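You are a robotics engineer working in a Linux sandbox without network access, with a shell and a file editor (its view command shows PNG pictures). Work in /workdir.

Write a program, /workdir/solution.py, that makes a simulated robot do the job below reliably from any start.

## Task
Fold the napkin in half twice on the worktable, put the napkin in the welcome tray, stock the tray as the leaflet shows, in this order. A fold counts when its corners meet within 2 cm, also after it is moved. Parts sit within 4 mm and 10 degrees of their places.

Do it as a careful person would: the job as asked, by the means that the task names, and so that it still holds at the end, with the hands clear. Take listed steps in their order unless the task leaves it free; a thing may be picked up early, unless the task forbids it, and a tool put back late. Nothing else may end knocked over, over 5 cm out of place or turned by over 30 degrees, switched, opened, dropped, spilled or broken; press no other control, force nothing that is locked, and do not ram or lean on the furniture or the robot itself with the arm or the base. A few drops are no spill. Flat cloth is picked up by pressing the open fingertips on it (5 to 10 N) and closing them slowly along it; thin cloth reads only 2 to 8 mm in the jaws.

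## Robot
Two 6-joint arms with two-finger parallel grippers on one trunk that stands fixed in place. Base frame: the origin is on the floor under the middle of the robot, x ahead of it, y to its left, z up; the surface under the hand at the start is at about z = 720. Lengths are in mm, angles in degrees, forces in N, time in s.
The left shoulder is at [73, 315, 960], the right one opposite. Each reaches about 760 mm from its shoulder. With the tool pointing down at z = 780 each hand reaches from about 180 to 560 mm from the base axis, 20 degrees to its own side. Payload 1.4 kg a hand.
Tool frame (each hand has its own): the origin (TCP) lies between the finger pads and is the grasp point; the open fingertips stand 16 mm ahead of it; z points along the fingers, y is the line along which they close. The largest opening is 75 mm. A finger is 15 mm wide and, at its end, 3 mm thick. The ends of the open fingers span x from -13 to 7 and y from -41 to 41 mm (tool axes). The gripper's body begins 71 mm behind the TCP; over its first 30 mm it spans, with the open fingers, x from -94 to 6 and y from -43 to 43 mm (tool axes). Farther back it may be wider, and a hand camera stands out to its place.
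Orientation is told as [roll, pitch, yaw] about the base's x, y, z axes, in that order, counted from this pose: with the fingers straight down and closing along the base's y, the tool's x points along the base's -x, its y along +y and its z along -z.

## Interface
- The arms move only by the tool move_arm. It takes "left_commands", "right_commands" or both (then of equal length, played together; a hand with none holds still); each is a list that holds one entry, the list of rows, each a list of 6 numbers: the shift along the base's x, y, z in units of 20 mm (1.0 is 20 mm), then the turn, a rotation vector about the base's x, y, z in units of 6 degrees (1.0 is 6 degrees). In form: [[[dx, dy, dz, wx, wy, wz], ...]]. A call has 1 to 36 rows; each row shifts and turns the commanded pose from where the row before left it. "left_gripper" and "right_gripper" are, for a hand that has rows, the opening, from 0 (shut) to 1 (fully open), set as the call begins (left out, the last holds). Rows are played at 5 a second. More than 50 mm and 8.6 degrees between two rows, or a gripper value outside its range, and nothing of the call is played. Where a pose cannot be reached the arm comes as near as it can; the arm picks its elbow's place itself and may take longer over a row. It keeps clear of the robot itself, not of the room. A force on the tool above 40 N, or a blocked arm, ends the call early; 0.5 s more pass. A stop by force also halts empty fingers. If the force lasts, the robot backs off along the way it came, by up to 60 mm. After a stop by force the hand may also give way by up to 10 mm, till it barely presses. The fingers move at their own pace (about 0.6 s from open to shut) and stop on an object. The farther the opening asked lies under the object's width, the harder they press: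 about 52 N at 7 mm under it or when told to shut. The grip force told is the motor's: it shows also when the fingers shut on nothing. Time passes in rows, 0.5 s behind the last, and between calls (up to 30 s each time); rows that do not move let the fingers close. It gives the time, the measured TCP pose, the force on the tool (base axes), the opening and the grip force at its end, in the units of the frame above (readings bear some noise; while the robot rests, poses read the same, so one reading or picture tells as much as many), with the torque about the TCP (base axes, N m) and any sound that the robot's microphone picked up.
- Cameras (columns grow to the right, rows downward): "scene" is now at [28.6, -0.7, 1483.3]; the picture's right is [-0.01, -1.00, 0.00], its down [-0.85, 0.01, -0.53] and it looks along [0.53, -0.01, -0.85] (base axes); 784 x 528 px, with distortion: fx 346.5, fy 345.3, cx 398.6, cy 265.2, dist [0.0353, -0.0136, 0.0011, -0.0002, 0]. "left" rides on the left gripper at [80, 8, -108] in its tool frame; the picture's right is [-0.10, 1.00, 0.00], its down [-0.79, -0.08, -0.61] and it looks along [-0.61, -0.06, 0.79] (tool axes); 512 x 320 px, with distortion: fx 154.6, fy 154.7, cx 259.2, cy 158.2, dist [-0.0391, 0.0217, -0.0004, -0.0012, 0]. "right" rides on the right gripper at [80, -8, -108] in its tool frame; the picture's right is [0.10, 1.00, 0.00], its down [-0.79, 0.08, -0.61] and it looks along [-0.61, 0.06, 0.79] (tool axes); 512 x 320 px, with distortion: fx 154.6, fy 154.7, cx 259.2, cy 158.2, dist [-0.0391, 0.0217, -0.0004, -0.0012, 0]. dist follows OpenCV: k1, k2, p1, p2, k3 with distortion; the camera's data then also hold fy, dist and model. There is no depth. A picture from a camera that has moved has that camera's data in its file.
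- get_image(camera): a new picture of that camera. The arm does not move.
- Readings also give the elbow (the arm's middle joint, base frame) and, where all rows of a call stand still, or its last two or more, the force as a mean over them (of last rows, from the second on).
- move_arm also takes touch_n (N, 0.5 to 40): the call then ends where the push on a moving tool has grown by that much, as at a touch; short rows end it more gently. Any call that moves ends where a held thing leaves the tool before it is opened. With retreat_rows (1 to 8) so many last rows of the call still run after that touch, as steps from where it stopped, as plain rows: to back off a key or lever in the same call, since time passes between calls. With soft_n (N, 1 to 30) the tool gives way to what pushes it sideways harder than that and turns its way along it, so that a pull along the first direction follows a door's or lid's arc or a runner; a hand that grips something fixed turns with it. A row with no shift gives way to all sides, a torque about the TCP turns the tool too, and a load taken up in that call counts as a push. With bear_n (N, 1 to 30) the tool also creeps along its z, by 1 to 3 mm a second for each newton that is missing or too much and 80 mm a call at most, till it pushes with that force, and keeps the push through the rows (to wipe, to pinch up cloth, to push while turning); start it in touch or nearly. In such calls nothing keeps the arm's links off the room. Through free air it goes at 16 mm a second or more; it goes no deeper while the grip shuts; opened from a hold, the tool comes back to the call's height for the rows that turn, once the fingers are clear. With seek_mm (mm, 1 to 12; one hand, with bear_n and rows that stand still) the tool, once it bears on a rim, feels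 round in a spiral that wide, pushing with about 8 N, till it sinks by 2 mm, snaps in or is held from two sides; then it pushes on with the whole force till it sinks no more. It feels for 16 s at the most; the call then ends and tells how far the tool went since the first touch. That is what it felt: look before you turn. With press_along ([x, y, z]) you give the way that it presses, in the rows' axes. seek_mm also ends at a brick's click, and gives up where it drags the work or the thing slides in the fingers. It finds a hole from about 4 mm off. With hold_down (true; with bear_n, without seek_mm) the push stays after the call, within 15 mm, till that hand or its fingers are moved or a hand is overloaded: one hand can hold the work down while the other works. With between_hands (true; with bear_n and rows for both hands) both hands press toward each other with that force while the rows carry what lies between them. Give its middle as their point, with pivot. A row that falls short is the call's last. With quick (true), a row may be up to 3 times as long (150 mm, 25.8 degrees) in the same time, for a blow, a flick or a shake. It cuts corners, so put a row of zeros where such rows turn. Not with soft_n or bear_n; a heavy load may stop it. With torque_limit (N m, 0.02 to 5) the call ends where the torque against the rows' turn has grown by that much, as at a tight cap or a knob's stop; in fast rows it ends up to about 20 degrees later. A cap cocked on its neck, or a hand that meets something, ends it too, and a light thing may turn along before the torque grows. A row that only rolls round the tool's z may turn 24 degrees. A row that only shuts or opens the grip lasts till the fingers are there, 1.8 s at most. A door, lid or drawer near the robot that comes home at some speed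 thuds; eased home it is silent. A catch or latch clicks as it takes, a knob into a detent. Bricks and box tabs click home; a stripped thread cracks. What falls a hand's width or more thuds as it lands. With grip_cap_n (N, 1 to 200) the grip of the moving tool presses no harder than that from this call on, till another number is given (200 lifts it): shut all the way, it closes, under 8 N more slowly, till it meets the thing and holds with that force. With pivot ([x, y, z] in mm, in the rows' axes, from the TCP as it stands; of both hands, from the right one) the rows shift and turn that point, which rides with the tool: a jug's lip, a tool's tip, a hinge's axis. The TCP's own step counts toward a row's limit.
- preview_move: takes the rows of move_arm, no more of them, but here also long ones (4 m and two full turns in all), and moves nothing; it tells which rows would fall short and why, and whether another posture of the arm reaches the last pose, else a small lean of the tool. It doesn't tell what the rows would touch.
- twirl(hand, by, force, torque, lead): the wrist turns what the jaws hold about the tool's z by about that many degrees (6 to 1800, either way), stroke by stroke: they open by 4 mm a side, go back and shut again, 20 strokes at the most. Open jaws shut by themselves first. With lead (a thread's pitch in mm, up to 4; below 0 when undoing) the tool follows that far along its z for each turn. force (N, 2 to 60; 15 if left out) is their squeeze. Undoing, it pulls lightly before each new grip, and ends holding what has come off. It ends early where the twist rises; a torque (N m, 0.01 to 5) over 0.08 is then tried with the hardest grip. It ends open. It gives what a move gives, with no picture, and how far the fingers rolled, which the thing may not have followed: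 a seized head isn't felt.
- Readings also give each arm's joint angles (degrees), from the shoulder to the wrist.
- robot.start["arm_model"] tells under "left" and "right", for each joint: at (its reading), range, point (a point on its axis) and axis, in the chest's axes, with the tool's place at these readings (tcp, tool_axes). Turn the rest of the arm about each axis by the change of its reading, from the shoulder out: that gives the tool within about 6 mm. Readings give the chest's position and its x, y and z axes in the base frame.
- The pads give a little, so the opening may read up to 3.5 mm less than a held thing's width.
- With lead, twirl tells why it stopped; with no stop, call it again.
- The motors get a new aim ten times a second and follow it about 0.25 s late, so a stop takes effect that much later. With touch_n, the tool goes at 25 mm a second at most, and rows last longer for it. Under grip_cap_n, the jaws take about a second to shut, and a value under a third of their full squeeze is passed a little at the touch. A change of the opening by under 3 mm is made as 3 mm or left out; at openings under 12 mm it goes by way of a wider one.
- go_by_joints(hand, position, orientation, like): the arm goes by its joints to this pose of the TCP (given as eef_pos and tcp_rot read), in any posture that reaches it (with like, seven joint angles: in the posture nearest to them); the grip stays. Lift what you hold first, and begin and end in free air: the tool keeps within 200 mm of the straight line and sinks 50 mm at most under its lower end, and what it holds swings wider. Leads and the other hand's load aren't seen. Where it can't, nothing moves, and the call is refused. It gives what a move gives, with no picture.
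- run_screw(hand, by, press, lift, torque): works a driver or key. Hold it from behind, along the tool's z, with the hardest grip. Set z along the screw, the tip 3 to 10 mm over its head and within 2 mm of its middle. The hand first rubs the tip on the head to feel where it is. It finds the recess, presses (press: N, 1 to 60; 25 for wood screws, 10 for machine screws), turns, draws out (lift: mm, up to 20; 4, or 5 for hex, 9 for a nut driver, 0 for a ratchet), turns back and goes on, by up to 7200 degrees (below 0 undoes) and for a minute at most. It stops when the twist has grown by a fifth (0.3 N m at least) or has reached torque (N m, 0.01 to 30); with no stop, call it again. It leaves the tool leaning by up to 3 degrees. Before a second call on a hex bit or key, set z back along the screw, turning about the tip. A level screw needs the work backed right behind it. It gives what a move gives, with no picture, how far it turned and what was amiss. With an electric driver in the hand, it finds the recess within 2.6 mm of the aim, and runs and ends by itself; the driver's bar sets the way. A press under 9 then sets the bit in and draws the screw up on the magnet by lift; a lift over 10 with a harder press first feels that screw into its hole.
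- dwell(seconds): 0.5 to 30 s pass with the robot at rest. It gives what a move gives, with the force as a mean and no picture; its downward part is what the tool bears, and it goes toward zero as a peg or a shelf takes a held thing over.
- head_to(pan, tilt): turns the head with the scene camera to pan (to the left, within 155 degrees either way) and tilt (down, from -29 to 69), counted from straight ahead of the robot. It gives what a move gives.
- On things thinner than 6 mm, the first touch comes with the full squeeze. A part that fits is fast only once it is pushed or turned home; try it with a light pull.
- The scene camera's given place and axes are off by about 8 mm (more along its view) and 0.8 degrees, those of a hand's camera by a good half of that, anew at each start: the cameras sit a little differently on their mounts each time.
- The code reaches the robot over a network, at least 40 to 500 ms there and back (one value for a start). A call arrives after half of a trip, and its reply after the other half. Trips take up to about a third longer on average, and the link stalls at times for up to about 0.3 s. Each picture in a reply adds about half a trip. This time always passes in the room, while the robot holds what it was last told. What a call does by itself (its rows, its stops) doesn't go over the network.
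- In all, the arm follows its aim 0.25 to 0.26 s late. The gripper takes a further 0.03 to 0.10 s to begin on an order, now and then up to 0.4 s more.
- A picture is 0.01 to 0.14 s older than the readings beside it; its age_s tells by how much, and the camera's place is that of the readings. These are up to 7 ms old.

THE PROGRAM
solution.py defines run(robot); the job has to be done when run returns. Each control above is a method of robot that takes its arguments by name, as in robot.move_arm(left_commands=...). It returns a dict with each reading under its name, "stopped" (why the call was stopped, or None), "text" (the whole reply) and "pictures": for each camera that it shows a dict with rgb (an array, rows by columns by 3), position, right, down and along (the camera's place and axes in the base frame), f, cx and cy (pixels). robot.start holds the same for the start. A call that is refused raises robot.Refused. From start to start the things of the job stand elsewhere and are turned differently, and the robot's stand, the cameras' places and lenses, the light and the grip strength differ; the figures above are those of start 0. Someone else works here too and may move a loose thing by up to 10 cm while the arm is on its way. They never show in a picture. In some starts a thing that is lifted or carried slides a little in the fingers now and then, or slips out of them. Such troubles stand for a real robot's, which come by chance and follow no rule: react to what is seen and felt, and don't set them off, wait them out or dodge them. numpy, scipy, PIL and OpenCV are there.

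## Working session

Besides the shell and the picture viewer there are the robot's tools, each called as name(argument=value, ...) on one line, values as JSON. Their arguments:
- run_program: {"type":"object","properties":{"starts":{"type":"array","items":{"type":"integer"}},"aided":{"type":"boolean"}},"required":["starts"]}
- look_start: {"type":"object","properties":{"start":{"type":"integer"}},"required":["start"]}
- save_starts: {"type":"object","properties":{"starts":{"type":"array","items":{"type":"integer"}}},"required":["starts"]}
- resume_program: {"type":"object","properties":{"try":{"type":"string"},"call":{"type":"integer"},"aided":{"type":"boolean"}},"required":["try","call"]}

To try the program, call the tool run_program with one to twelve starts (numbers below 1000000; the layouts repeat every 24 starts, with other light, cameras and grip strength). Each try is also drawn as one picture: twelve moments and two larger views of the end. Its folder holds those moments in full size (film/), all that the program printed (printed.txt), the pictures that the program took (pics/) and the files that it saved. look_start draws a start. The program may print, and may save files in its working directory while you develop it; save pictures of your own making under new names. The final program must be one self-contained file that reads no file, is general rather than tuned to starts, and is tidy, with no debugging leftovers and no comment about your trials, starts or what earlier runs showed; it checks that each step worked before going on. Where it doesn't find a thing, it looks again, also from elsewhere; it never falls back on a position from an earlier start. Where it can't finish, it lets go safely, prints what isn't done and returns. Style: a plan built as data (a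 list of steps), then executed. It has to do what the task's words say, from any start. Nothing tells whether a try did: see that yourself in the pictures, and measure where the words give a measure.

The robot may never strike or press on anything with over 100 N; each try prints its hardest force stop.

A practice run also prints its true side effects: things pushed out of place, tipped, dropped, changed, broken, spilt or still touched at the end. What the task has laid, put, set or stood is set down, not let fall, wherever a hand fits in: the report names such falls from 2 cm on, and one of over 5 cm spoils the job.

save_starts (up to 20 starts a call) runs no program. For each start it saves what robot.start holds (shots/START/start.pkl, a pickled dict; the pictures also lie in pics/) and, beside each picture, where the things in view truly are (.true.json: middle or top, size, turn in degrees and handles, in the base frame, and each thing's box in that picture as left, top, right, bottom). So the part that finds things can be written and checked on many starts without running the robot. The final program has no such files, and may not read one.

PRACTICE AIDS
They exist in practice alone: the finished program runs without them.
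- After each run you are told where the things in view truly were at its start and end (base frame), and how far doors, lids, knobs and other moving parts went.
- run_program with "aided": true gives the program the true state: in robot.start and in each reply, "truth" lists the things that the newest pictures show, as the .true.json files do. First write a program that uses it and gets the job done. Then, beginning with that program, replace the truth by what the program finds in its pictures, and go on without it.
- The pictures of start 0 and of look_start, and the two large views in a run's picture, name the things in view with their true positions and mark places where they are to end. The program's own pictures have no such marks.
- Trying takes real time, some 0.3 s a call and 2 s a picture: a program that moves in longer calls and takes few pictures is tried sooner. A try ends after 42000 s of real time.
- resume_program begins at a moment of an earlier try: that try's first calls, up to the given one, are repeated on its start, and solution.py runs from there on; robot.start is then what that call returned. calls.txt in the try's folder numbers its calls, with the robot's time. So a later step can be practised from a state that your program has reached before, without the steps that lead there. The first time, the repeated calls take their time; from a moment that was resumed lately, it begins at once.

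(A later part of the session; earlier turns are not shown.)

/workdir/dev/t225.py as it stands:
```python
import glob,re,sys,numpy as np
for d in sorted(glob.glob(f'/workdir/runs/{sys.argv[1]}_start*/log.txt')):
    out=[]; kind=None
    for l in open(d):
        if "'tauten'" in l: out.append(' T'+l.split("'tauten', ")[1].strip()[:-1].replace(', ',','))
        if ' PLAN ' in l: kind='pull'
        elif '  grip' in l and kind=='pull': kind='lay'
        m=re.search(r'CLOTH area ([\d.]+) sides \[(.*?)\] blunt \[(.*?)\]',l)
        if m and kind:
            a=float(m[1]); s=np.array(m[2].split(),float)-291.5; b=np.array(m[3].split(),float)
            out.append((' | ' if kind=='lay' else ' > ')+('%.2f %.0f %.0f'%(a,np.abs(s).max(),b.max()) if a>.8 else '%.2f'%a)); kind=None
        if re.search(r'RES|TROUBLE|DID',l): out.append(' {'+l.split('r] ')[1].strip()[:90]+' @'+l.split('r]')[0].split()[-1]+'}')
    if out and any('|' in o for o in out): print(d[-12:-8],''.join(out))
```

```bash
cd /workdir/dev; cat src/l_parts.py | head -330
```

```text
# ---------------------------------------------------------------- handling the parts

# Points of the pads that may meet a part, the best first.
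PADS = np.array([[-1.0, 0, 0], [1, 0, 8], [4, 0, 11]])
LEANS = [*range(-65, 66, 5), *range(-150, -79, 10), *range(80, 151, 10)]
ANY_SPIN = range(0, 360, 10)
POCKET_DEPTH = RACK_Z - BED_Z


@dataclass(eq=False)
class Hold:
    """How a part sits in the fingers: the pose of its foot in the tool's frame, and the point of the pads that meets it."""
    kind: Kind
    foot: tuple
    pad: np.ndarray
    width: float
    cost: float

    def tool_at(self, pose, spin=0):
        R = pose[1] @ turn(math.radians(spin) * Z) @ self.foot[1].T
        return pose[0] - R @ self.foot[0], R

    def part_at(self, pose):
        return Part(self.kind, (pose[0] + pose[1] @ self.foot[0], pose[1] @ self.foot[1]))

    def tilt_cost(self, pose):
        return min((np.degrees(np.arccos(clamp(-self.tool_at(pose, spin)[1][2, 2]))) / 40) ** 2 for spin in range(0, 360, 90))

    def spheres(self, pose):
        """Spheres round the part for a pose of the tool."""
        radius, (p, R) = max(self.kind.widest, self.width / 2, 16), self.part_at(pose).pose
        heights = np.linspace(radius / 2, self.kind.height - radius / 2, int(self.kind.height / radius) + 1)
        return p + heights[:, None] * R[:, 2], np.full(len(heights), 1.12 * radius)

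    def closed_at(self, meant, pose):
        """The hold that comes of shutting the fingers at `pose` instead of the pose that was meant."""
        S = turn(turn_of(pose[1].T @ meant[1]) * Y)
        return replace(self, foot=(S @ self.foot[0] + (meant[0] - pose[0]) @ pose[1] * [1, 0, 1], S @ self.foot[1]))

    def is_like(self, other):
        return self.kind is other.kind and self.width == other.width and angle_between(self.foot[1], other.foot[1]) < 25

    def seen(self, pose, view, hidden_by):
        """The hold as a picture shows it, for the part may have slid between the pads."""
        middle, part, fits = pose[0] + pose[1] @ self.pad, self.part_at(pose), []
        lever = (middle - part.pose[0]) @ part.pose[1]
        spread = np.array([2.5, 1.5, 2.5, 1.5, 3, 1.5] if self.width < 12 else [2.5, 1.5, 2.5, 3, 3, 3])
        for slid, swung in [(slid, 0) for slid in (0, -7, 7, -14, 14)] + [(0, swung) for swung in (-14, 14, -28, 28, -42, 42)]:
            R = turn(math.radians(swung) * pose[1][:, 1]) @ part.pose[1]
            edges = self.kind.edges((view.p - middle) @ R + lever) - [lever, 0 * Z]
            (p, R), fit = fit_edges(view, edges, (middle + slid * R[:, 2], R), spread, pose[1], (5, 4, 3, 2, 1.5, 1.5), hidden_by)
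            fit *= min((1 - sample(hidden_by.astype(np.float32), view.project(p + edges[:, 0] @ R.T)).mean()) / 0.42, 1)
            fits.append((fit - abs(slid) / 70 - 0.12 * (swung != 0), (pose[1].T @ (p - R @ lever - pose[0]), pose[1].T @ R)))
            if fits[0][0] > 0.62:
                break
        fit, foot = max(fits, key=lambda f: f[0])
        HOOK('inhand', self, foot, fit, view, pose, hidden_by)
        return replace(self, foot=foot) if fit > 0.35 else self


@functools.cache
def holds(kind):
    return [Hold(kind, (pad - height * R[2], R.T), pad, width, 0.5 * min(i, 1) + 0.5 * k)
            for (i, (height, width, yaw)), (k, pad) in itertools.product(enumerate(kind.grips), enumerate(PADS))
            for R in ([tool(0, 0, -90), tool(0, 0, 90)] if yaw is None else [tool(yaw, lean) for lean in LEANS])]


def above(pose, by):
    """A tool's pose drawn back upward, along the pads."""
    return shifted(pose, by * unit(Z - pose[1][2, 1] * pose[1][:, 1]))


def spins_of(kind):
    """The turns about its axis that leave a part as it is."""
    return (0, 180) if kind.slab else ANY_SPIN


def sits_in(part, seat):
    """Whether a sighting shows a part upright in its pocket and, if it is not round, along the rack."""
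    off, R = part.pose[0] - seat[0], seat[1].T @ part.pose[1]
    askew = part.kind.slab and abs(wrap(bearing(R[:, 0]), 180)) > 7.5
    return part.fit > 0.45 and norm(flat(off)) < 6 and abs(off[2]) < 4.2 and R[2, 2] > 0.985 and not askew


@dataclass
class Reach:
    """A hand at a part, with the opening that it has room for."""
    pose: tuple
    opening: float
    cost: float


@dataclass
class Goal:
    """A pose for a part, the turns about its axis that will do as well, and its pocket if it is in one."""
    pose: tuple
    spins: range
    cost: float = 0.0
    pocket: int = None


@dataclass
class Move:
    arm: Arm
    hold: Hold
    pick: Reach
    goal: Goal
    cost: float


class PartWork(Worker):
    """Taking parts, standing them up, handing them over by way of the table and setting them into their pockets."""

    failed_holds = ()
    move = None
    margin = 6.0

    def reach(self, arm, hold, pose, spins, solids, spares=(24, 14, 8), margin=6.0):
        """The best way for a hand to come down with a hold at a part's pose, or None. `margin` is kept from joint ends and things."""
        choices, best, margin = [], None, min(margin, self.margin)
        for spin in spins:
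            p, R = hold.tool_at(pose, spin)
            if abs(R[2, 1]) < 0.52 and R[2, 2] < -0.4 and arm.chain.solve((p, R), -6) is not None:
                q = arm.joints((p, R), margin)
                if q is not None:
                    tilt = np.degrees(np.arccos(clamp(-R[2, 2])))
                    sight = np.linspace(p + 25 * Z + R @ arm.camera.p, pose[0] + 45 * Z, 7), np.zeros(7)
                    blind = max(26 - clearance(sight, solids), 0) / 14
                    choices.append(((tilt / 40) ** 2 + (R[2, 1] / 0.25) ** 2 + (q[5] / 1.7) ** 4 + (q[4] / 2 - 0.785) ** 2 + blind ** 2, q, (p, R)))
        for cost, q, at in sorted(choices, key=lambda choice: choice[0]):
            if best and cost > best.cost:
                break
            for k, spare in enumerate(spares) if arm.joints(above(at, 50), margin / 2) is not None else ():
                room = self.room_above(arm, q, at, hold.width + spare, solids)
                total = cost + 0.5 * k + (max(16 - room, 0) / 7) ** 2
                if room > margin - 1 and (not best or total < best.cost):
                    best = Reach(at, hold.width + spare, total)
                if room > 16:
                    break
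        return best

    @staticmethod
    def room_above(arm, q, pose, opening, solids):
        """How much room a hand has on its way down to a pose. The fingers need less than the rest."""
        (middles, radii), n = arm.shape(q, opening), 2 * len(FINGER)
        over_table = middles[:, 2] - radii - TABLE_Z
        room = min(over_table[n:].min() - 3, 4 + 3 * over_table[:n].min())
        radii = np.r_[radii[:n] - 3, radii[n:]]
        way = np.vstack([middles + above(pose, by)[0] - pose[0] for by in (0, 20, 50)])
        return room if room < 0 else min(room, clearance((way, np.tile(radii, 3)), solids))

    def reach_goal(self, arm, hold, goal, solids, margin=6.0):
        return self.reach(arm, hold, goal.pose, goal.spins, solids, (16, 8), margin)

    def hold_cost(self, hold):
        return hold.cost + 1.5 * sum(map(hold.is_like, self.failed_holds))

    def plan(self, arms, part, goals, useful=lambda pose: True):
        """A cheap move that takes a part to one of the goals, where its pose is `useful`; None if there is none."""
        solids, moves = self.solids(part), []
        for arm in arms if goals else ():
            wanted = len(moves) + 3
            for hold in sorted(holds(part.kind), key=lambda hold: self.hold_cost(hold) + hold.tilt_cost(part.pose) + hold.tilt_cost(goals[0].pose)):
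                pick = hold.tilt_cost(goals[0].pose) < 3 and self.reach(arm, hold, part.pose, spins_of(part.kind), solids)
                for goal in goals if pick else ():
                    put = self.reach_goal(arm, hold, goal, solids)
                    if put and useful(hold.part_at(put.pose).pose):
                        loose_turn = 2.0 * (goal.pocket is not None and part.kind is BELL and hold.width > 12)
                        fixed = replace(goal, pose=hold.part_at(put.pose).pose, spins=spins_of(part.kind) if goal.spins is ANY_SPIN else goal.spins)
                        moves.append(Move(arm, hold, pick, fixed, self.hold_cost(hold) + pick.cost + put.cost + goal.cost + loose_turn))
                        break
                if len(moves) >= wanted:
                    break
        return min(moves, key=lambda move: move.cost, default=None)

    def spots(self, wish, part=None, count=10, apart=45):
        """Free spots of the table with their costs, roomy ones near a wished point first."""
        points = self.table.points[25:190:8, 40:-40:8].reshape(-1, 3) + 15 * Z
        room = np.min([solid.distance(points - 10 * Z) for solid in self.things(part) + [self.tray.hull] + self.kept_free], axis=0)
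        if self.cloth:
            outline = self.cloth.outline[:, :2].astype(np.float32)
            room = np.minimum(room, [-cv2.pointPolygonTest(outline, tuple(p[:2]), True) for p in points])
        costs = np.linalg.norm(points[:, :2] - wish[:2], axis=1) / 150 + (np.maximum(90 - room, 0) / 35) ** 2 + 1e3 * (room < 38)
        found = []
        for i in np.argsort(costs):
            if len(found) < count and costs[i] < 1e3 and all(norm(flat(points[i] - other)) > apart for _, other in found):
                found.append((costs[i], at_height(points[i], TABLE_Z)))
        return found

    @property
    def middle(self):
        """The place on the table that both hands reach best."""
        return np.array([self.table.low[0] + 105, 0, TABLE_Z])

    def standing_goals(self, wish, part=None, **options):
        return [Goal((spot, np.eye(3)), ANY_SPIN, cost) for cost, spot in self.spots(wish, part, **options)]

    def lying_goals(self, kind, wish, part=None):
        return [Goal((p[0], R), spins_of(kind), cost) for cost, spot in self.spots(wish, part, 3, 70) for yaw in range(0, 360, 30)
                for p, R in [resting(kind, kind.rests[0], self.floor)(spot[None], yaw)]]

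    def next_move(self, part, pocket):
        """The move that brings a part nearest to its pocket."""
        kind, solids = part.kind, self.solids(part)
        seat = Goal(Tray.seat(self.tray.rack, pocket), spins_of(kind), pocket=pocket)
        fitting = (hold for hold in sorted(holds(kind), key=lambda hold: hold.cost + 2 * hold.tilt_cost(seat.pose))
                   if self.reach_goal(self.right, hold, seat, solids))
        onward = list(itertools.islice(fitting, 12))
        if not onward:
            raise Trouble(f'the pocket for the {kind.name} is out of reach')

        def goes_on(pose):
            return any(self.reach(self.right, hold, pose, spins_of(kind), solids) for hold in onward)

        def stands_up(pose):
            return self.plan(self.arms, replace(part, pose=pose), standing[:3])

        def moves():
            direct = None if part.lying else self.plan([self.right], part, [seat])
            if direct and (direct.pick.cost < 1.2 or norm(flat(part.middle - self.middle)) < 110):
                yield direct
            yield self.plan(self.arms, part, standing, goes_on) or direct
            yield self.plan(self.arms, part, self.standing_goals(self.middle + 150 * Y, part, count=16, apart=80) * part.lying)
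            yield self.plan(self.arms, part, self.lying_goals(kind, self.middle + [40, 60, 0], part) * part.lying, stands_up)

        standing, found = self.standing_goals(self.middle, part), []
        for move in filter(None, moves()):
            found.append((self.hold_cost(move.hold) + move.pick.cost + 3 * len(found), move))
            if min(cost for cost, _ in found) < 3 * len(found) + 2:
                break
        return min(found, key=lambda choice: choice[0], default=(0, None))[1]

    def way_aside(self, part, wish):
        """A move that takes a part to a free spot near a point."""
        return (self.plan(self.arms, part, self.standing_goals(wish, part))
                or self.plan(self.arms, part, self.lying_goals(part.kind, wish, part) * part.lying))

    @staticmethod
    def tipped(kind, seat):
        """Poses of a part that leans on the rim of a pocket."""
        return [(seat[0] + kind.profile[1][1] * math.sin(math.radians(tilt)) * Z - 0.2 * tilt * way, turn(math.radians(tilt) * np.cross(Z, way)) @ seat[1])
                for tilt in (15, 35, 55) for way in map(heading, range(0, 360, 30))]

    def sighting(self, view, hand, part, guesses=(), itself=None):
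        """A part near where it is expected in a hand's picture."""
        others = np.any([hand & False] + [other.pixels(view) for other in self.parts if other is not itself
                                          and norm(other.middle - part.middle) < 120], axis=0)
        votes = Votes(view, self.table, 45, hand | others & ~part.pixels(view), grow(silhouette(view, self.board.solids()), 2))
        return close_sighting(votes, part, guesses, self.floor, hand)

    def sight(self, arm, part):
        """Looks at a loose part from above and corrects what is known of it."""
        view, seats = self.look(arm), [Tray.seat(self.tray.rack, pocket) for pocket in range(len(POCKETS)) if pocket not in self.seated]
        guesses = [pose for seat in seats if norm(flat(seat[0] - part.middle)) < 30 for pose in [seat] + self.tipped(part.kind, seat)]
        seen = self.sighting(view, arm.own_pixels(), part, guesses, part)
        HOOK('sight', part, seen, view)
        if seen.score * seen.fit < 200 and (seen.fit < 0.45 or seen.score < 60):
            raise Trouble(f'the {part.kind.name} is not where it was seen')
        part.pose = seen.pose
        if seen.pose[1][2, 2] > 0.993:
            part.pose = seen.middle - seen.kind.height / 2 * Z, turn(np.radians(bearing(seen.pose[1][:, 0])) * Z)
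        elif seen.lying:
            foot, R = resting(part.kind, seen.rest, self.floor)(np.array([seen.pose[0], 2 * seen.middle - seen.pose[0]]), 0)
            part.pose = shifted(seen.pose, max(foot[:, 2].min() + R[2, 2] * part.kind.height / 2 - seen.middle[2], 0) * Z)

    def pick(self, part, planner):
        """Takes a part for the present move, or for a new one from the planner if it lies differently. Returns the arm and the goal."""
        for _ in range(4):
            move, arm, hovered = self.move, self.move.arm, self.move.pick.pose
            self.travel({arm: self.raised(arm, above(hovered, 50), 15), **self.parking(self.other(arm))}, dict.fromkeys(self.arms, FULL_OPENING))
            self.sight(arm, part)
            near = [spin for spin in spins_of(part.kind) if angle_between(move.hold.tool_at(part.pose, spin)[1], hovered[1]) < 25]
            pick = self.reach(arm, move.hold, part.pose, near, self.solids(part), margin=4)
            if pick and norm(pick.pose[0] - hovered[0]) < 30:
                break
            self.move = first([planner()], f'no hand can take the {part.kind.name}')
        else:
            raise Trouble(f'the {part.kind.name} is seen differently each time')
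        self.body.move({arm: [above(pick.pose, 45)]}, pace=14, grips={arm: pick.opening})
        self.body.move({arm: [above(pick.pose, 1)]}, pace=10)
        self.body.settle({arm: pick.pose}, within=1.5, rounds=2, upright=1.0, degrees=2.5)
        HOOK('atpick', arm, pick, move)
        if norm(arm.pose[0] - pick.pose[0]) > 9:
            raise Trouble(f'the hand does not get to the {part.kind.name}')
        hold = move.hold.closed_at(pick.pose, arm.pose)
        self.body.grip({arm: 0}, rows=8, grip_cap_n=part.kind.squeeze)
        arm.hold = hold
        self.check_hold(arm)
        self.loose.remove(part)
        return arm, move.goal

    @staticmethod
    def check_hold(arm):
        hold = arm.hold
        if not (max(hold.width - 5.5, 1.5) < arm.opening < hold.width + 4 and arm.squeeze > 2):
            arm.hold = None
            raise Trouble(f'the {hold.kind.name} is not in the fingers')

    def low_way(self, arm, goal):
        """A joint track that takes a held part to a pose, no higher than it must go to clear the things."""
        hold, solids = arm.hold, self.solids()

        def spheres(q):
            return tuple(map(np.concatenate, zip(arm.shape(q, hold.width), hold.spheres(arm.to_true(arm.chain.pose(q))))))

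        def at_level(q, level, least=-1e3):
            for _ in range(2):
                middles, radii = spheres(q)
                p, R = arm.to_true(arm.chain.pose(q))
                try:
                    q = arm.joints(self.leaned(arm, nib_of((p, R)) + max(level - (middles[:, 2] - radii).min(), least) * Z, R, 3.0), 1)
                except Trouble:
                    break
            return q

        end = first([arm.joints(goal, 1)], f'the {arm.name} hand cannot reach {goal[0].round()}')
        for level in TABLE_Z + np.array([8, 25, 42, 60, 80, 110, 150, 200]):
            a, b = at_level(arm.q, level, 0), at_level(end, level, 0)
            over = [a] + [at_level(q, level) for q in np.linspace(a, b, int(np.abs(b - a).max() / 0.12) + 3)[1:-1]] + [b]
            if all(clearance(spheres(q), solids) > 7 for q in over):
                break
        HOOK('level', level - TABLE_Z)
        rise, fall = (self.joints_between(arm, *ends) for ends in ((arm.q, a), (b, end)))
        return arm.along_joints(*rise, *over, *fall, end)

    @staticmethod
    def joints_between(arm, a, b):
        between = (arm.chain.solve(blend(arm.chain.pose(a), arm.chain.pose(b), t), 1) for t in (0.25, 0.5, 0.75))
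        return [q for q in between if q is not None]
```

```bash
cd /workdir/dev; sed -n 331,570p src/l_parts.py
```

```text
    def in_front_of(self, point, arm, view):
        """The pixels of a hand's picture that the hand covers, or parts that are nearer than a point."""
        nearer = [part.pixels(view) for part in self.parts if norm(part.middle - view.p) < norm(point - view.p) and norm(part.middle - point) > 20]
        return np.any(nearer + [arm.own_pixels()], axis=0)

    def see_hold(self, arm, view):
        arm.hold = arm.hold.seen(arm.pose, view, self.in_front_of(arm.pose[0], arm, view))

    def bring_over(self, arm, goal, height):
        """Carries the held part to above a goal, and looks how it sits in the fingers there. Returns the picture and the part's pose to be."""
        for _ in range(3):
            put = first([self.reach_goal(arm, arm.hold, goal, self.solids(), 1.0)], f'the {arm.hold.kind.name} cannot be set down as it is held')
            pose = arm.hold.part_at(put.pose).pose
            self.body.follow({arm: self.low_way(arm, shifted(put.pose, height * Z))}, pace=24, rest=2)
            self.check_hold(arm)
            view = self.look(arm)
            self.see_hold(arm, view)
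            again = self.reach(arm, arm.hold, pose, [0], self.solids(), (16, 8), 1.0)
            if again and angle_between(again.pose[1], put.pose[1]) < 10:
                return view, pose, again.opening
        raise Trouble(f'the {arm.hold.kind.name} keeps turning in the fingers')

    def release(self, arm, opening):
        arm.hold = None
        self.body.grip({arm: opening}, rows=4)
        self.body.move({arm: [self.raised(arm, arm.pose, 25), self.raised(arm, arm.pose, 65)]}, pace=12)

    def set_down(self, arm, goal):
        _, pose, opening = self.bring_over(arm, goal, 22)
        self.body.move({arm: [shifted(arm.hold.tool_at(pose), 4 * Z)]}, pace=6)
        self.body.bear_down(arm, 2.0, 6)
        HOOK('set', arm, pose)
        part = arm.hold.part_at(arm.pose)
        self.loose.append(replace(part, pose=(at_height(part.pose[0], pose[0][2]), pose[1])))
        self.release(arm, opening)

    def rack_in(self, arm, view, rack, part, shifts=(0,)):
        """The rack's pose near a guess in a hand's picture, in which a part hides some of it."""
        behind = [arm.own_pixels(), part.pixels(view)] + [Part(kind, Tray.seat(rack, k)).pixels(view) for k, kind in self.seated.items()]
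        rack, fit = self.tray.rack_seen(view, rack, grow(np.any(behind, axis=0), 1), shifts)
        HOOK('rack', rack, fit, view, behind)
        if fit < 0.4 - 0.08 * len(self.failed_holds):
            raise Trouble('the tray is not where it was seen')
        return rack

    def aim(self, arm, goal, guess):
        """Brings the held part over its pocket; without a guess at the rack from close by, first above the parts beside it.

        Returns the rack's pose, the tool's pose that seats the part, and the opening to let go with.
        """
        rack, spin = guess or self.tray.rack, bearing(goal.pose[1][:, 0]) - self.tray.yaw
        beside = any(norm(Tray.seat(rack, pocket)[0] - goal.pose[0]) < 62 for pocket in self.seated)
        for height in [48] * (beside and not guess) + [POCKET_DEPTH + 20] * 3:
            seat = Tray.seat(rack, goal.pocket)
            view, pose, opening = self.bring_over(arm, replace(goal, pose=(seat[0], seat[1] @ turn(np.radians(spin) * Z))), height)
            part, turned = arm.hold.part_at(arm.pose), bearing((seat[1].T @ pose[1])[:, 0])
            rack = self.rack_in(arm, view, rack, part, (0, -10, 10))
            at = arm.hold.tool_at(Tray.seat(rack, goal.pocket), turned)
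            HOOK('off', part.middle - Tray.seat(rack, goal.pocket)[0], arm)
            if height < 40 and norm(flat(at[0] - arm.pose[0])) < 9:
                break
        return rack, at, opening

    def lower(self, arm, at):
        """Lets the held part down into a pocket. Tells whether the hand got deep enough."""
        over = shifted(at, (POCKET_DEPTH + 4) * Z)
        for _ in range(2):
            self.body.move({arm: [over]}, pace=6)
            self.body.settle({arm: over}, within=0.6, rounds=4, upright=0.3, degrees=2.0)
            HOOK('over', arm, at)
            self.body.move({arm: [shifted(at, (POCKET_DEPTH - 4) * Z)]}, pace=4, loaded=True)
            miss = norm(flat(arm.pose[0] - at[0]))
            HOOK('rim', arm, at)
            self.body.bear_down(arm, 2.0, 4)
            HOOK('down', arm, at)
            self.check_hold(arm)
            if arm.pose[0][2] < at[0][2] + 6:
                return True
            if miss < 1.0:
                break
        return False

    def in_pocket(self, arm, kind, rack, pocket, shifts=(0,)):
        """The part at a pocket as a hand's picture shows it, and whether it sits there as it should."""
        view = self.glance(arm)
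        part = Part(kind, Tray.seat(self.rack_in(arm, view, rack, Part(kind, Tray.seat(rack, pocket)), shifts), pocket))
        seat, hidden_by = part.pose, self.in_front_of(part.middle, arm, view)
        seen = part.fitted(view, np.array([1.5, 1.5, 2, 2, 2, 6]), reaches=(4, 3, 2, 1.5, 1.5), hidden_by=hidden_by)
        if not sits_in(seen, seat):
            seen = self.sighting(view, arm.own_pixels(), part, self.tipped(kind, seat))
        HOOK('inpocket', seen, seat, view, pocket)
        return seen, sits_in(seen, seat)

    def is_in_pocket(self, kind, pocket):
        """Goes and looks from close by whether a part sits in a pocket; where it does not seem to, from a second place."""
        arm, seat, doubts = self.right, Tray.seat(self.tray.rack, pocket)[0], 0
        way = unit(flat(seat) - arm.chain.base)
        for back, up, yaw in ((15, 55, 0), (35, 45, 25), (50, 35, -20), (70, 45, 0), (95, 45, 10)):
            with contextlib.suppress(Trouble):
                pose = self.leaned(arm, seat + (kind.height + up) * Z - back * way, tool(bearing(way) + yaw), room=12, opening=50)
                self.travel({arm: pose}, {arm: 50})
                self.look(arm)
                if self.in_pocket(arm, kind, self.tray.rack, pocket, (0, -10, 10))[1]:
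                    return True
                doubts += 1
            if doubts == 2:
                break
        return False

    def insert(self, arm, goal):
        """Sets the held part into its pocket, guided by pictures that show both."""
        kind, pocket, rack = arm.hold.kind, goal.pocket, None
        for nudge in (0, 0, 2, -2, 0, 3.5, -3.5):
            rack, at, opening = self.aim(arm, goal, rack)
            at = shifted(at, (kind.seems_farther + nudge) * unit(flat(-at[1] @ arm.camera.p)))
            if self.lower(arm, at) and self.stays_upright(arm):
                break
            self.body.move({arm: [shifted(at, (POCKET_DEPTH + 12) * Z)]}, pace=6)
        else:
            raise Trouble(f'the {kind.name} does not go into its pocket')
        self.release(arm, opening)
        seen, sits = self.in_pocket(arm, kind, rack, pocket)
        if not sits:
            self.loose.append(seen)
            raise Trouble(f'the {kind.name} does not sit in its pocket')
        self.count_seated(kind, pocket)

    def stays_upright(self, arm):
        """Whether the held part has kept its place in the fingers, as it does unless it is pushed on the pocket's rim."""
        before = arm.hold
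        self.see_hold(arm, self.glance(arm))
        HOOK('kept', before, arm.hold)
        return angle_between(before.foot[1], arm.hold.foot[1]) < 9 and norm(before.foot[0] - arm.hold.foot[0]) < 6.5

    def count_seated(self, kind, pocket):
        HOOK('seated', kind, pocket)
        self.wanted.remove(kind)
        self.seated[pocket] = kind

    def rid_of(self, arm):
        """Empties a hand after a mishap."""
        try:
            if arm.hold:
                self.check_hold(arm)
                self.body.move({arm: [self.raised(arm, arm.pose, 15)]}, pace=8)
                goals = self.standing_goals(self.middle) + self.lying_goals(arm.hold.kind, self.middle)
                self.set_down(arm, first((goal for goal in goals if self.reach_goal(arm, arm.hold, goal, self.solids())), 'no place'))
        except Trouble:
            if arm.hold:
                lowest = (arm.hold.spheres(arm.pose)[0][:, 2].min() - arm.hold.kind.widest / 2 - TABLE_Z)
                self.body.play({arm: arm.along_line(shifted(arm.pose, -lowest * Z))}, pace=6, touch_n=8)
        if nib_of(arm.pose)[2] < TRAVEL_Z - 40:
            self.release(arm, min(arm.opening + 16, FULL_OPENING))

    def make(self, part, planner):
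        """Makes the move that a planner gives for a part. Tells whether there was one."""
        self.move = planner()
        if not self.move:
            return False
        try:
            arm, goal = self.pick(part, planner)
            (self.set_down if goal.pocket is None else self.insert)(arm, goal)
            self.failed_holds = ()
        except Trouble:
            self.failed_holds += (self.move.hold,)
            for arm in self.arms:
                self.rid_of(arm)
            raise
        return True

    def make_room(self, place, but=None):
        """Takes the part that is nearest to a place, of those that can be taken, out of the way."""
        wishes = [np.array([self.table.low[0] + x, y, TABLE_Z]) for x, y in ((130, 440), (110, 0), (110, 250))]
        wish = next(wish for wish in wishes if norm(wish - place) > 220)
        for part in sorted(self.loose, key=lambda part: norm(part.middle - place) + 3 * max(130 - norm(part.middle - wish), 0))[:4]:
            if part is not but and norm(part.middle - place) < 200 and self.make(part, functools.partial(self.way_aside, part, wish)):
                return
        raise Trouble('nothing can be taken out of the way')

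    def stock(self, kind, pocket):
        """Brings a part of a kind into its pocket."""
        complaint, self.kept_free = Trouble(f'the {kind.name} does not get into its pocket'), []
        for attempt in range(16):
            self.margin = (6.0, 4.0, 2.5, 2.5)[attempt // 4]
            try:
                self.observe()
                part = min((part for part in self.loose if part.kind is kind), default=None,
                           key=lambda part: norm(part.middle - self.middle) - 1e3 * (self.tray.hull.distance(part.pose[0]) < 0))
                first([part], f'the {kind.name} is not seen')
                if norm(flat(part.middle - Tray.seat(self.tray.rack, pocket)[0])) < 12 and self.is_in_pocket(kind, pocket):
                    self.loose.remove(part)
                    self.count_seated(kind, pocket)
                elif not self.make(part, functools.partial(self.next_move, part, pocket)):
                    self.make_room(part.middle, part)
            except Trouble as trouble:
                complaint = trouble
                HOOK('trouble', trouble)
            if pocket in self.seated:
                return
        raise complaint

    def stock_all(self, *items):
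        """Brings parts into a row of pockets; the far end first where the row points away from the arm."""
        start, end = (norm(Tray.seat(self.tray.rack, pocket)[0] - self.right.chain.base) for _, pocket in (items[0], items[-1]))
        for kind, pocket in items[::-1] if end > start + 20 * len(items) else items:
            if pocket not in self.seated:
                self.stock(kind, pocket)

    def doubtful_pockets(self):
        """The pockets whose parts the head does not see well, or whose parts may have been turned."""
        self.observe()
        view = self.overview()
        votes, spread = Votes(view, self.table, 22), np.array([2, 2, 0.1, 0.1, 0.1, 3])
        seen = {pocket: Part(kind, Tray.seat(self.tray.rack, pocket)).fitted(view, spread, reaches=(1.5, 1.5)).scored(votes)
                for pocket, kind in self.seated.items()}
        for pocket, part in seen.items():
            HOOK('final', part, pocket)
        return [pocket for pocket, part in seen.items() if part.kind.slab or part.fit < 0.5 or part.score < 280]

    def check_stock(self):
        """Looks whether all parts still sit in their pockets, and sets those in again that do not."""
        for last in (False, False, True):
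            amiss = [pocket for pocket in self.doubtful_pockets() if not self.is_in_pocket(self.seated[pocket], pocket)]
            if not amiss:
                return
            if last:
                raise Trouble(f'the {self.seated[amiss[0]].name} does not seem to sit in its pocket')
            for pocket in amiss:
                self.wanted.append(self.seated.pop(pocket))
                self.loose.append(Part(self.wanted[-1], Tray.seat(self.tray.rack, pocket)))
                self.stock(self.wanted[-1], pocket)
```

```bash
cd /workdir/dev; sed -i "s/re.search(r'RES|TROUBLE|DID',l)/re.search(r'r\\\\] (RES|TROUBLE|DID)',l)/" t225.py; python t225.py 132 | tail -4; grep -n -E "SEATED" ../runs/132_start1208/log.txt | tail -3; awk -F'[][ ]' '$2>=335 && $2<=440' ../runs/132_start1208/log.txt | grep -v -E "look (left|right)|level|rack fit" | tail -42 | cut -c1-200
```

```text
1209  | 0.61 | 0.87 42 9 > 0.89 48 5 > 0.92 50 4 | 0.95 26 6 > 0.97 12 6 > 0.99 4 3 T(1,0.85),[0,0,-3,1,-1,-4] > 0.98 6 4 T(0,0.85),[-4,-2,-6,1,-1,-1] > 0.99 4 3 T(0,0.15),[-6,0,3,2,-3,-4] > 0.99 6 3 {TROUBLE stopped in row 5 (right hand): the held thing left the tool; the commanded pose is @1228} | 0.94 18 4 | 0.79 | 0.84 42 7 | 0.86 32 13
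1212  | 0.82 112 23 | 0.95 18 15 > 0.97 6 8 > 0.99 4 8 > 1.00 4 10 | 0.99 8 8 > 1.00 4 8 > 0.99 4 6 T(0,0.85),[0,-1,-5,-5,-1,2] > 1.01 4 5 {RES spread 200 3.1 @1058} | 0.51 {RES strip True [5, 7] @1323} | 0.50 {RES swivel True [5, 8] @1423} | 0.28 {RES packet False 29 [145. 166. 155. 153.] [ 2.  1. 19.  5.] @1665} | 0.37
1213  | 0.62 | 0.88 36 16 > 0.92 34 9 > 0.94 24 10 > 0.95 26 7 | 0.94 16 11 > 0.96 12 11 > 0.98 8 9 > 0.98 8 9 T(1,0.85),[5,-1,-9,1,-4,-10] > 0.99 6 9 T(0,0.85),[2,-2,-7,2,-2,-8] > 1.00 4 8 T(1,0.5),[2,-1,1,4,-2,-7] > 1.00 4 7 | 0.92 22 15 > 0.93 20 13 > 0.96 12 11 > 0.95 16 11 {TROUBLE the napkin is not in the fingers ['spread', 'lay', 'pinch', 'check_held'] @1897}
1222  | 0.79 | 0.90 26 7 > 0.92 18 5 > 0.95 12 4 T(1,0.5),[-10,-8,-3,-4,-11,-8] {TROUBLE a hand fell short of its way ['pull', 'lift_off', 'move', 'follow'] @706} > 0.96 10 5 | 0.97 14 7 > 0.98 10 7 > 0.95 8 4 T(1,0.85),[-5,-7,-6,-3,-7,-8] > 0.96 10 6 T(0,0.5),[-5,-9,-8,-2,-5,-2] > 0.97 6 6 T(1,0.5),[-4,-2,-6,0,-8,-5] > 0.98 10 7 | 0.91 30 24 | 0.97 12 10 > 0.98 8 9 > 0.99 4 6 {RES spread 289 4.2 @1745}
196:[246 535s 791r] SEATED heart
220:[271 583s 847r] SEATED bell
291:[355 797s 1151r] SEATED cup
[364 818s 1175r]   grip left 33.7 30.0N nib [457.4 263.  746.5] [-9.3  1.2  0. ] F [ 1.9 -1.7  4.3]
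[366 822s 1183r]   inhand fit 0.68 shift [-0.7  1.2 -1.4] turn [-0.6  1.5  0. ] err [ 1.2 -2.6 -1.6] tilt 1/0
[368 826s 1189r]   SET [ 3.3 -1.5 -2.5] F [-0.4 -0.7  5.7]
[369 828s 1191r]   grip left 51.5 0.1N nib [355.5   4.5 728.2] [-50.6   2.7  -0.7] F [-0.5  0.4  1.8]
[373 838s 1201r] OBSERVE cpu 0.9 tray [ 1.1 -0.9] 0.0 [465.0, -455.0] -109.0
[375 845s 1210r] SIGHT cup err [ 1.1  1.1 -1.7] tilt 1/0 moved [-1.2  1.6 -1.7] score 1065 fit 0.64
[379 852s 1216r] PICK right cup ypl [49.1 -5.   0. ] w 35 pad 0.0 open 59 cost 1.9 err [-0.3  1.  -1.6] goal 7 [ 512.8 -556.4  726. ]
[380 855s 1220r]   grip right 33.7 29.0N nib [355.5  -3.5 737. ] [49.1 -4.9  0.5] F [-4.5 -4.5  0.3]
[383 858s 1226r]   inhand fit 0.83 shift [-2.2 -0.1  2.1] turn [0.2 0.1 0. ] err [ 1.5  0.1 -1.6] tilt 1/1
[385 862s 1232r]   SET [ 3.   2.  -3.7] F [1.1 2.2 5.4]
[386 863s 1233r]   grip right 50.8 0.0N nib [355.   -5.5 732. ] [50.  -4.3  0.2] F [0.3 0.6 1.3]
[388 867s 1237r]   grip right 66.7 0.1N nib [351.6 -15.8 780.1] [50.5 -6.6  0.6] F [-0.6  0.6 -2.1]
[389 870s 1239r] TROUBLE the right hand cannot reach [ 513. -556.  805.] ['aim', 'bring_over', 'low_way', 'first']
[392 877s 1247r] OBSERVE cpu 0.9 tray [ 1. -1.] 0.1 [465.0, -455.0] -109.0
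[394 884s 1255r] SIGHT cup err [ 1.3  2.7 -2. ] tilt 2/0 moved [-1.7  3.7 -2. ] score 858 fit 0.75
[397 890s 1260r] PICK right cup ypl [42.3 25.   0. ] w 35 pad 8.0 open 59 cost 1.7 err [-0.3  0.3  0.4] goal 7 [ 512.8 -556.4  726. ]
[398 893s 1264r]   grip right 35.0 29.3N nib [357.1   5.1 743.8] [42.1 25.2  0.8] F [-0.1 -2.1  4.8]
[401 902s 1278r]   inhand fit 0.88 shift [-0.2 -0.2 -1.1] turn [ 0.7  1.1 -0.3] err [-0.1  2.3  2.9] tilt 1/0
[401 902s 1278r]   OFF [ 4.8 -3.4 68.7] true [ 5.7 -3.2 44. ] tilt 0
[403 904s 1282r]   inhand fit 0.88 shift [ 0.1 -0.6 -0.6] turn [ 0.4  0.  -0.2] err [-0.1 -1.4  0.6] tilt 1/1
[403 904s 1282r]   OFF [-0.5  7.4 46.7] true [-0.3  6.8 24. ] tilt 1
[408 911s 1292r]   OVER [-0.2 -0.7 14.2] F [ 5.1 -2.9  0.9]
[409 913s 1295r]   RIM [ 2.2 -0.9 13.4] F [ 5.3 -4.3  3.6]
[410 914s 1297r]   DOWN [ 2.1 -0.7 13. ] F [ 5.5 -3.9  3.6]
[415 920s 1307r]   OVER [-0.4 -0.4 13.6] F [-4.1  2.7  0.1]
[416 922s 1309r]   RIM [-1.2 -0.6  7.6] F [ 0.4 -0.1  0.8]
[417 923s 1312r]   DOWN [-1.1  0.1  0.8] F [0.8 0.2 2.6]
[418 923s 1313r]   inhand fit 0.70 shift [-0.7 -0.3  1.4] turn [-0.2 -0.2  0. ] err [ 0.2  0.6 -0.3] tilt 0/0
[418 923s 1313r]   KEPT 0 [-0.7 -0.3  1.4]
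[419 925s 1315r]   grip right 50.8 0.2N nib [ 513.9 -560.9  752.2] [41.4 26.3  0.1] F [1.1 0.3 2.7]
[421 927s 1318r] INPOCKET cup False [39.6 39.2 28.7] tilt 90 yaw 75 fit 0.43 score 357 true [-0.3 -1.2  0. ] tilt 0
[422 930s 1320r]   grip right 67.0 0.1N nib [ 507.4 -556.4  797.6] [43.8 27.6 -3.4] F [ 6.6 -4.8 -0.3]
[423 932s 1321r] TROUBLE the cup does not sit in its pocket ['stock', 'make', 'insert']
[426 939s 1329r] OBSERVE cpu 1.2 tray [ 0.8 -0.7] 0.1 [465.0, -455.0] -109.0 cup 0 [23.5 21.   5.4] tilt 91/0
[428 948s 1339r] SIGHT cup err [36.4 27.7 11.1] tilt 176/0 moved [12.8  6.7  5.7] score 220 fit 0.48
[431 959s 1353r] SIGHT cup err [81.4 35.   5.1] tilt 86/0 moved [45.   7.2 -6. ] score -53 fit 0.21
[432 962s 1355r]   grip right 74.9 0.0N nib [ 539.7 -526.1  807.5] [-49.8  56.1   5.8] F [ 0.1 -0.7  1.6]
[433 964s 1356r] TROUBLE the cup is not where it was seen ['stock', 'make', 'pick', 'sight']
[435 968s 1362r] OBSERVE cpu 1.2 tray [ 0.8 -0.7] 0.1 [465.0, -455.0] -109.0 cup 0 [36.4 27.7 11.1] tilt 176/0
[437 976s 1373r] SIGHT cup err [73.1 45.9  5.4] tilt 86/0 moved [36.7 18.2 -5.7] score -40 fit 0.20
[437 976s 1373r] TROUBLE the cup is not where it was seen ['stock', 'make', 'pick', 'sight']
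[440 982s 1380r] OBSERVE cpu 1.2 tray [ 0.9 -0.7] 0.1 [465.0, -455.0] -109.0 cup 0 [36.4 27.7 11.1] tilt 176/0
```

```bash
cd /workdir/dev; cat src/k_hands.py
```

```text
# ---------------------------------------------------------------- moving about

# The point of the shut fingers that touches the table.
NIB = np.array([5.0, 0.0, 13.0])
TRAVEL_Z = 880.0
ARM_GAP = 24.0
HEAD_POSES = [(0, 58), (0, 53), (-8, 60), (8, 60)]


def nib_of(pose):
    return pose[0] + pose[1] @ NIB


def by_nib(point, R):
    return point - R @ NIB, R


class Worker:
    """The robot at its table: pictures, and ways through the room."""

    def __init__(self, robot):
        self.body, self.begun = Body(robot), time.time()
        self.left, self.right = self.arms = self.body.arms
        self.head = self.table = self.tray = self.board = self.leaflet = self.cloth = None
        self.wanted, self.loose, self.seated, self.kept_free = [], [], {}, []

    @property
    def parts(self):
        return self.loose + [Part(kind, Tray.seat(self.tray.rack, pocket)) for pocket, kind in self.seated.items()]

    def things(self, but=None):
        return [solid for thing in [self.tray, self.board, self.leaflet] + self.parts if thing is not but for solid in thing.solids()]

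    def solids(self, but=None):
        return furniture(self.table) + self.things(but) if self.tray else []

    def floor(self, points):
        return np.maximum(self.board.floor(points), self.tray.floor(points))

    def covered(self, eye):
        """The cells of the map that the large things hide from a point."""
        return grow(hidden(eye, self.table, [self.tray.hull] + self.board.solids() + self.leaflet.solids()), 3)

    def other(self, arm):
        return self.right if arm is self.left else self.left

    def room(self, arm, q, opening):
        """How far an arm is from the things around it, and all of it but the fingers from the table."""
        middles, radii = arm.shape(q, opening)
        return min(clearance((middles, radii), self.solids()), (middles[:, 2] - radii)[2 * len(FINGER):].min() - TABLE_Z)

    def leaned(self, arm, point, R, margin=7.0, least=-30, room=-1e3, opening=30.0):
        """The pose with the nib at a point, leaned outward from `R` as little as reach and room allow."""
        axis = np.cross(unit(flat(point) - arm.chain.base), Z)
        for lean in sorted(range(least, 90, 5), key=abs):
            pose = by_nib(point, turn(np.radians(lean) * axis) @ R)
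            q = arm.joints(pose, margin=margin)
            if q is not None and (room < 0 or self.room(arm, q, opening) > room):
                return pose
        raise Trouble(f'the {arm.name} hand cannot reach {point.round()}')

    @staticmethod
    def gap(poses, opening):
        """How far hands at these poses are from each other."""
        shapes = [arm.shape(arm.joints(pose, margin=1), opening) for arm, pose in poses.items()]
        return gap_between(*shapes) if len(shapes) > 1 else np.inf

    def raised(self, arm, pose, by):
        for margin, room in ((5.0, 10.0), (3.0, -1e3)):
            with contextlib.suppress(Trouble):
                return self.leaned(arm, nib_of(pose) + by * Z, pose[1], margin, room=room)
        q = arm.joints(pose, -5)
        return arm.to_true(arm.chain.pose(arm.chain.nearest(arm.to_read(shifted(pose, by * Z)), arm.q if q is None else q)))

    def tracks_apart(self, tracks):
        """Whether the arms keep clear of each other when they follow these tracks together."""
        shapes = []
        for arm in self.arms:
            track = tracks.get(arm, np.array([arm.q, arm.q]))
            marks = arm.effort(track, 40)
            shapes.append([arm.shape(q, arm.opening) for q in resampled(track, marks, np.linspace(0, marks[-1], 16))])
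        gaps = [gap_between(*two) for two in zip(*shapes)]
        return min(gaps) > min(ARM_GAP + 12, gaps[0], gaps[-1]) - 4

    def way_over(self, arm, goal, aside):
        """A joint track to a pose, over everything that stands on the table, that comes in from `aside` mm to the arm's side."""
        ends = [arm.pose, goal] + [self.leaned(arm, nib_of(goal) + aside * arm.side * Y, goal[1], 3.0)] * (aside > 0)
        for extra in (0, 40, 80, 130, 180):
            start, end, *beside = [self.raised(arm, pose, max(TRAVEL_Z + extra - nib_of(pose)[2], 0)) for pose in ends]
            over = arm.along_joints(*[arm.joints(pose, margin=1) for pose in (start, *beside, end)])
            if min(clearance(arm.shape(q, FULL_OPENING), self.solids()) for q in over[min(2, len(over) - 1)::2]) > 12:
                break
        down = [arm.joints(blend(end, goal, t), margin=1) for t in (0.5, 1)]
        return arm.along_joints(*over[1:], *[q for q in down if q is not None])

    def part_hands(self):
        """Moves the hands apart, one at a time, where they block each other."""
        for arm, attempt in itertools.product(self.arms, range(3)):
            other, moves = self.other(arm), []
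            for way in map(unit, itertools.product((-1, 0, 1), (0, arm.side), (0, 1))):
                pose = shifted(arm.pose, 35 * way)
                q = arm.joints(pose)
                if q is not None and way.any() and clearance(arm.shape(q, arm.opening), self.solids()) > 3:
                    moves.append((gap_between(arm.shape(q, arm.opening), other.shape(other.q, other.opening)), q))
            for _, q in sorted(moves, key=lambda move: -move[0])[:5]:
                if not self.body.play({arm: arm.along_joints(q)}, pace=15):
                    break

    def travel(self, goals, grips=None):
        try:
            self.go_over(goals, grips)
        except Trouble:
            self.part_hands()
            self.go_over(goals, grips)

    def go_over(self, goals, grips):
        """Takes hands to poses by their joints."""
        low = [arm for arm in goals if nib_of(arm.pose)[2] < TRAVEL_Z - 15]
        if low:
            self.body.move({arm: [self.raised(arm, arm.pose, TRAVEL_Z - nib_of(arm.pose)[2])] for arm in low}, rest=0)
        for aside in (0, 80, 160):
            tracks = {arm: self.way_over(arm, goal, aside) for arm, goal in goals.items()}
            if self.tracks_apart(tracks):
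                return self.body.follow(tracks, pace=40, grips=grips)
            for a, b in itertools.permutations(goals, 2):
                if self.tracks_apart({a: tracks[a]}) and self.tracks_apart({a: tracks[a][[-1, -1]], b: tracks[b]}):
                    for arm in (a, b):
                        self.body.follow({arm: tracks[arm]}, pace=40, grips=grips)
                    return None
        self.body.move({arm: [self.leaned(arm, nib_of(arm.pose) + 120 * arm.side * Y, arm.pose[1], 3.0)] for arm in goals})
        self.body.follow({arm: self.way_over(arm, goal, 160) for arm, goal in goals.items()}, pace=40, grips=grips)

    @staticmethod
    def parking(*arms):
        """The goals that take hands out of the head's view of the table."""
        goals = {arm: (np.array([150, arm.side * 555, 1000.0]), tool(arm.side * 70, 10)) for arm in arms}
        return {arm: goal for arm, goal in goals.items() if norm(goal[0] - arm.pose[0]) > 40}

    def park(self):
        if self.parking(*self.arms):
            self.travel(self.parking(*self.arms))

    def overview(self):
        return self.body.picture('scene').placed(self.head.p, self.head.R)

    def look(self, arm):
        return self.body.look(arm, self.table, self.covered(arm.view_from(arm.pose, arm.camera).p))

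    def glance(self, arm):
        """A hand's picture as seen from where the hand is believed to be."""
        return arm.view_from(arm.pose, self.body.picture(arm.name))

    def survey(self, *kinds):
        """Maps the table, finds the things on it, and lets the arms learn where they truly are."""
        self.wanted = list(kinds)
        self.park()
        for (pan, tilt), slack in itertools.product(HEAD_POSES, (80, 50, 120)):
            try:
                self.body.call('head_to', pan=pan, tilt=tilt)
                self.head, middle = level_on_table(self.body.picture('scene'), slack)
                self.table = TableMap(middle)
                self.table.add(self.head, self.table.known)
                self.find_large_things(self.head)
                break
            except Trouble as trouble:
                complaint = trouble
        else:
            raise complaint
        self.table.known &= ~self.covered(self.head.p)
        self.observe()
        middle = self.cloth.middle if self.cloth else np.r_[self.table.low[0] + 200, 0, 0]
        for back, aside, heights, yaw in ((90, 135, [900], 25), (40, 135, [890], -10), (100, 125, [800, 840, 890], -20)):
            goals = {}
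            for arm, z in itertools.product(self.arms, heights):
                if arm not in goals or self.room(arm, arm.joints(goals[arm]), FULL_OPENING) < 25:
                    goals[arm] = self.leaned(arm, at_height(middle + [-back, arm.side * aside, 0], z), tool(-arm.side * yaw))
            self.travel(goals)
            for arm in self.arms:
                self.look(arm)

    def find_large_things(self, view):
        behind = np.any([np.zeros(view.rgb.shape[:2], bool)] + [part.pixels(view) for part in self.parts], axis=0)
        leaflet = Leaflet.find(Votes(view, self.table), self.table, self.leaflet, behind)
        votes = Votes(view, self.table, ignored=silhouette(view, leaflet.solids()))
        self.leaflet, self.board, self.tray = leaflet, Board.find(votes, self.table, self.board, behind), Tray.find(votes, self.table, self.tray, behind)

    def observe(self):
        """Parks the hands and brings what is known of the things up to date with a head picture."""
        self.park()
        view = self.overview()
        self.find_large_things(view)
        self.table.add(view, self.covered(view.p))
        self.cloth = self.cloth_in(view)
        ignored = grow(silhouette(view, self.leaflet.solids()), 1)
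        for part in self.parts[len(self.loose):]:
            ignored |= grow(part.pixels(view), 1)
        if self.cloth:
            ignored |= grow(cv2.fillPoly(np.zeros(ignored.shape, np.uint8), [np.round(view.project(self.cloth.outline)).astype(np.int32)], 1), 2)
        felt, known = grow(silhouette(view, self.board.solids()), 1), self.loose
        for mask in (ignored | silhouette(view, [self.tray.hull]), ignored):
            self.loose = find_parts(Votes(view, self.table, 22, mask, felt), self.table, self.floor, self.wanted, known)
            if self.cloth and self.tray.hull.distance(self.cloth.middle) > 0 or all(part.score > SURE / 2 for part in self.loose):
                break
        self.cloth = self.cloth_in(view)

    def cloth_in(self, view):
        ignored = grow(hidden(view.p, self.table, self.things(self.tray)), 1)
        cloth = find_cloth(view, self.table, ignored, TABLE_Z + 3)
        return find_cloth(view, self.table, ignored, BED_Z + 3) if cloth and self.tray.hull.distance(cloth.middle + Z) < 0 else cloth
```

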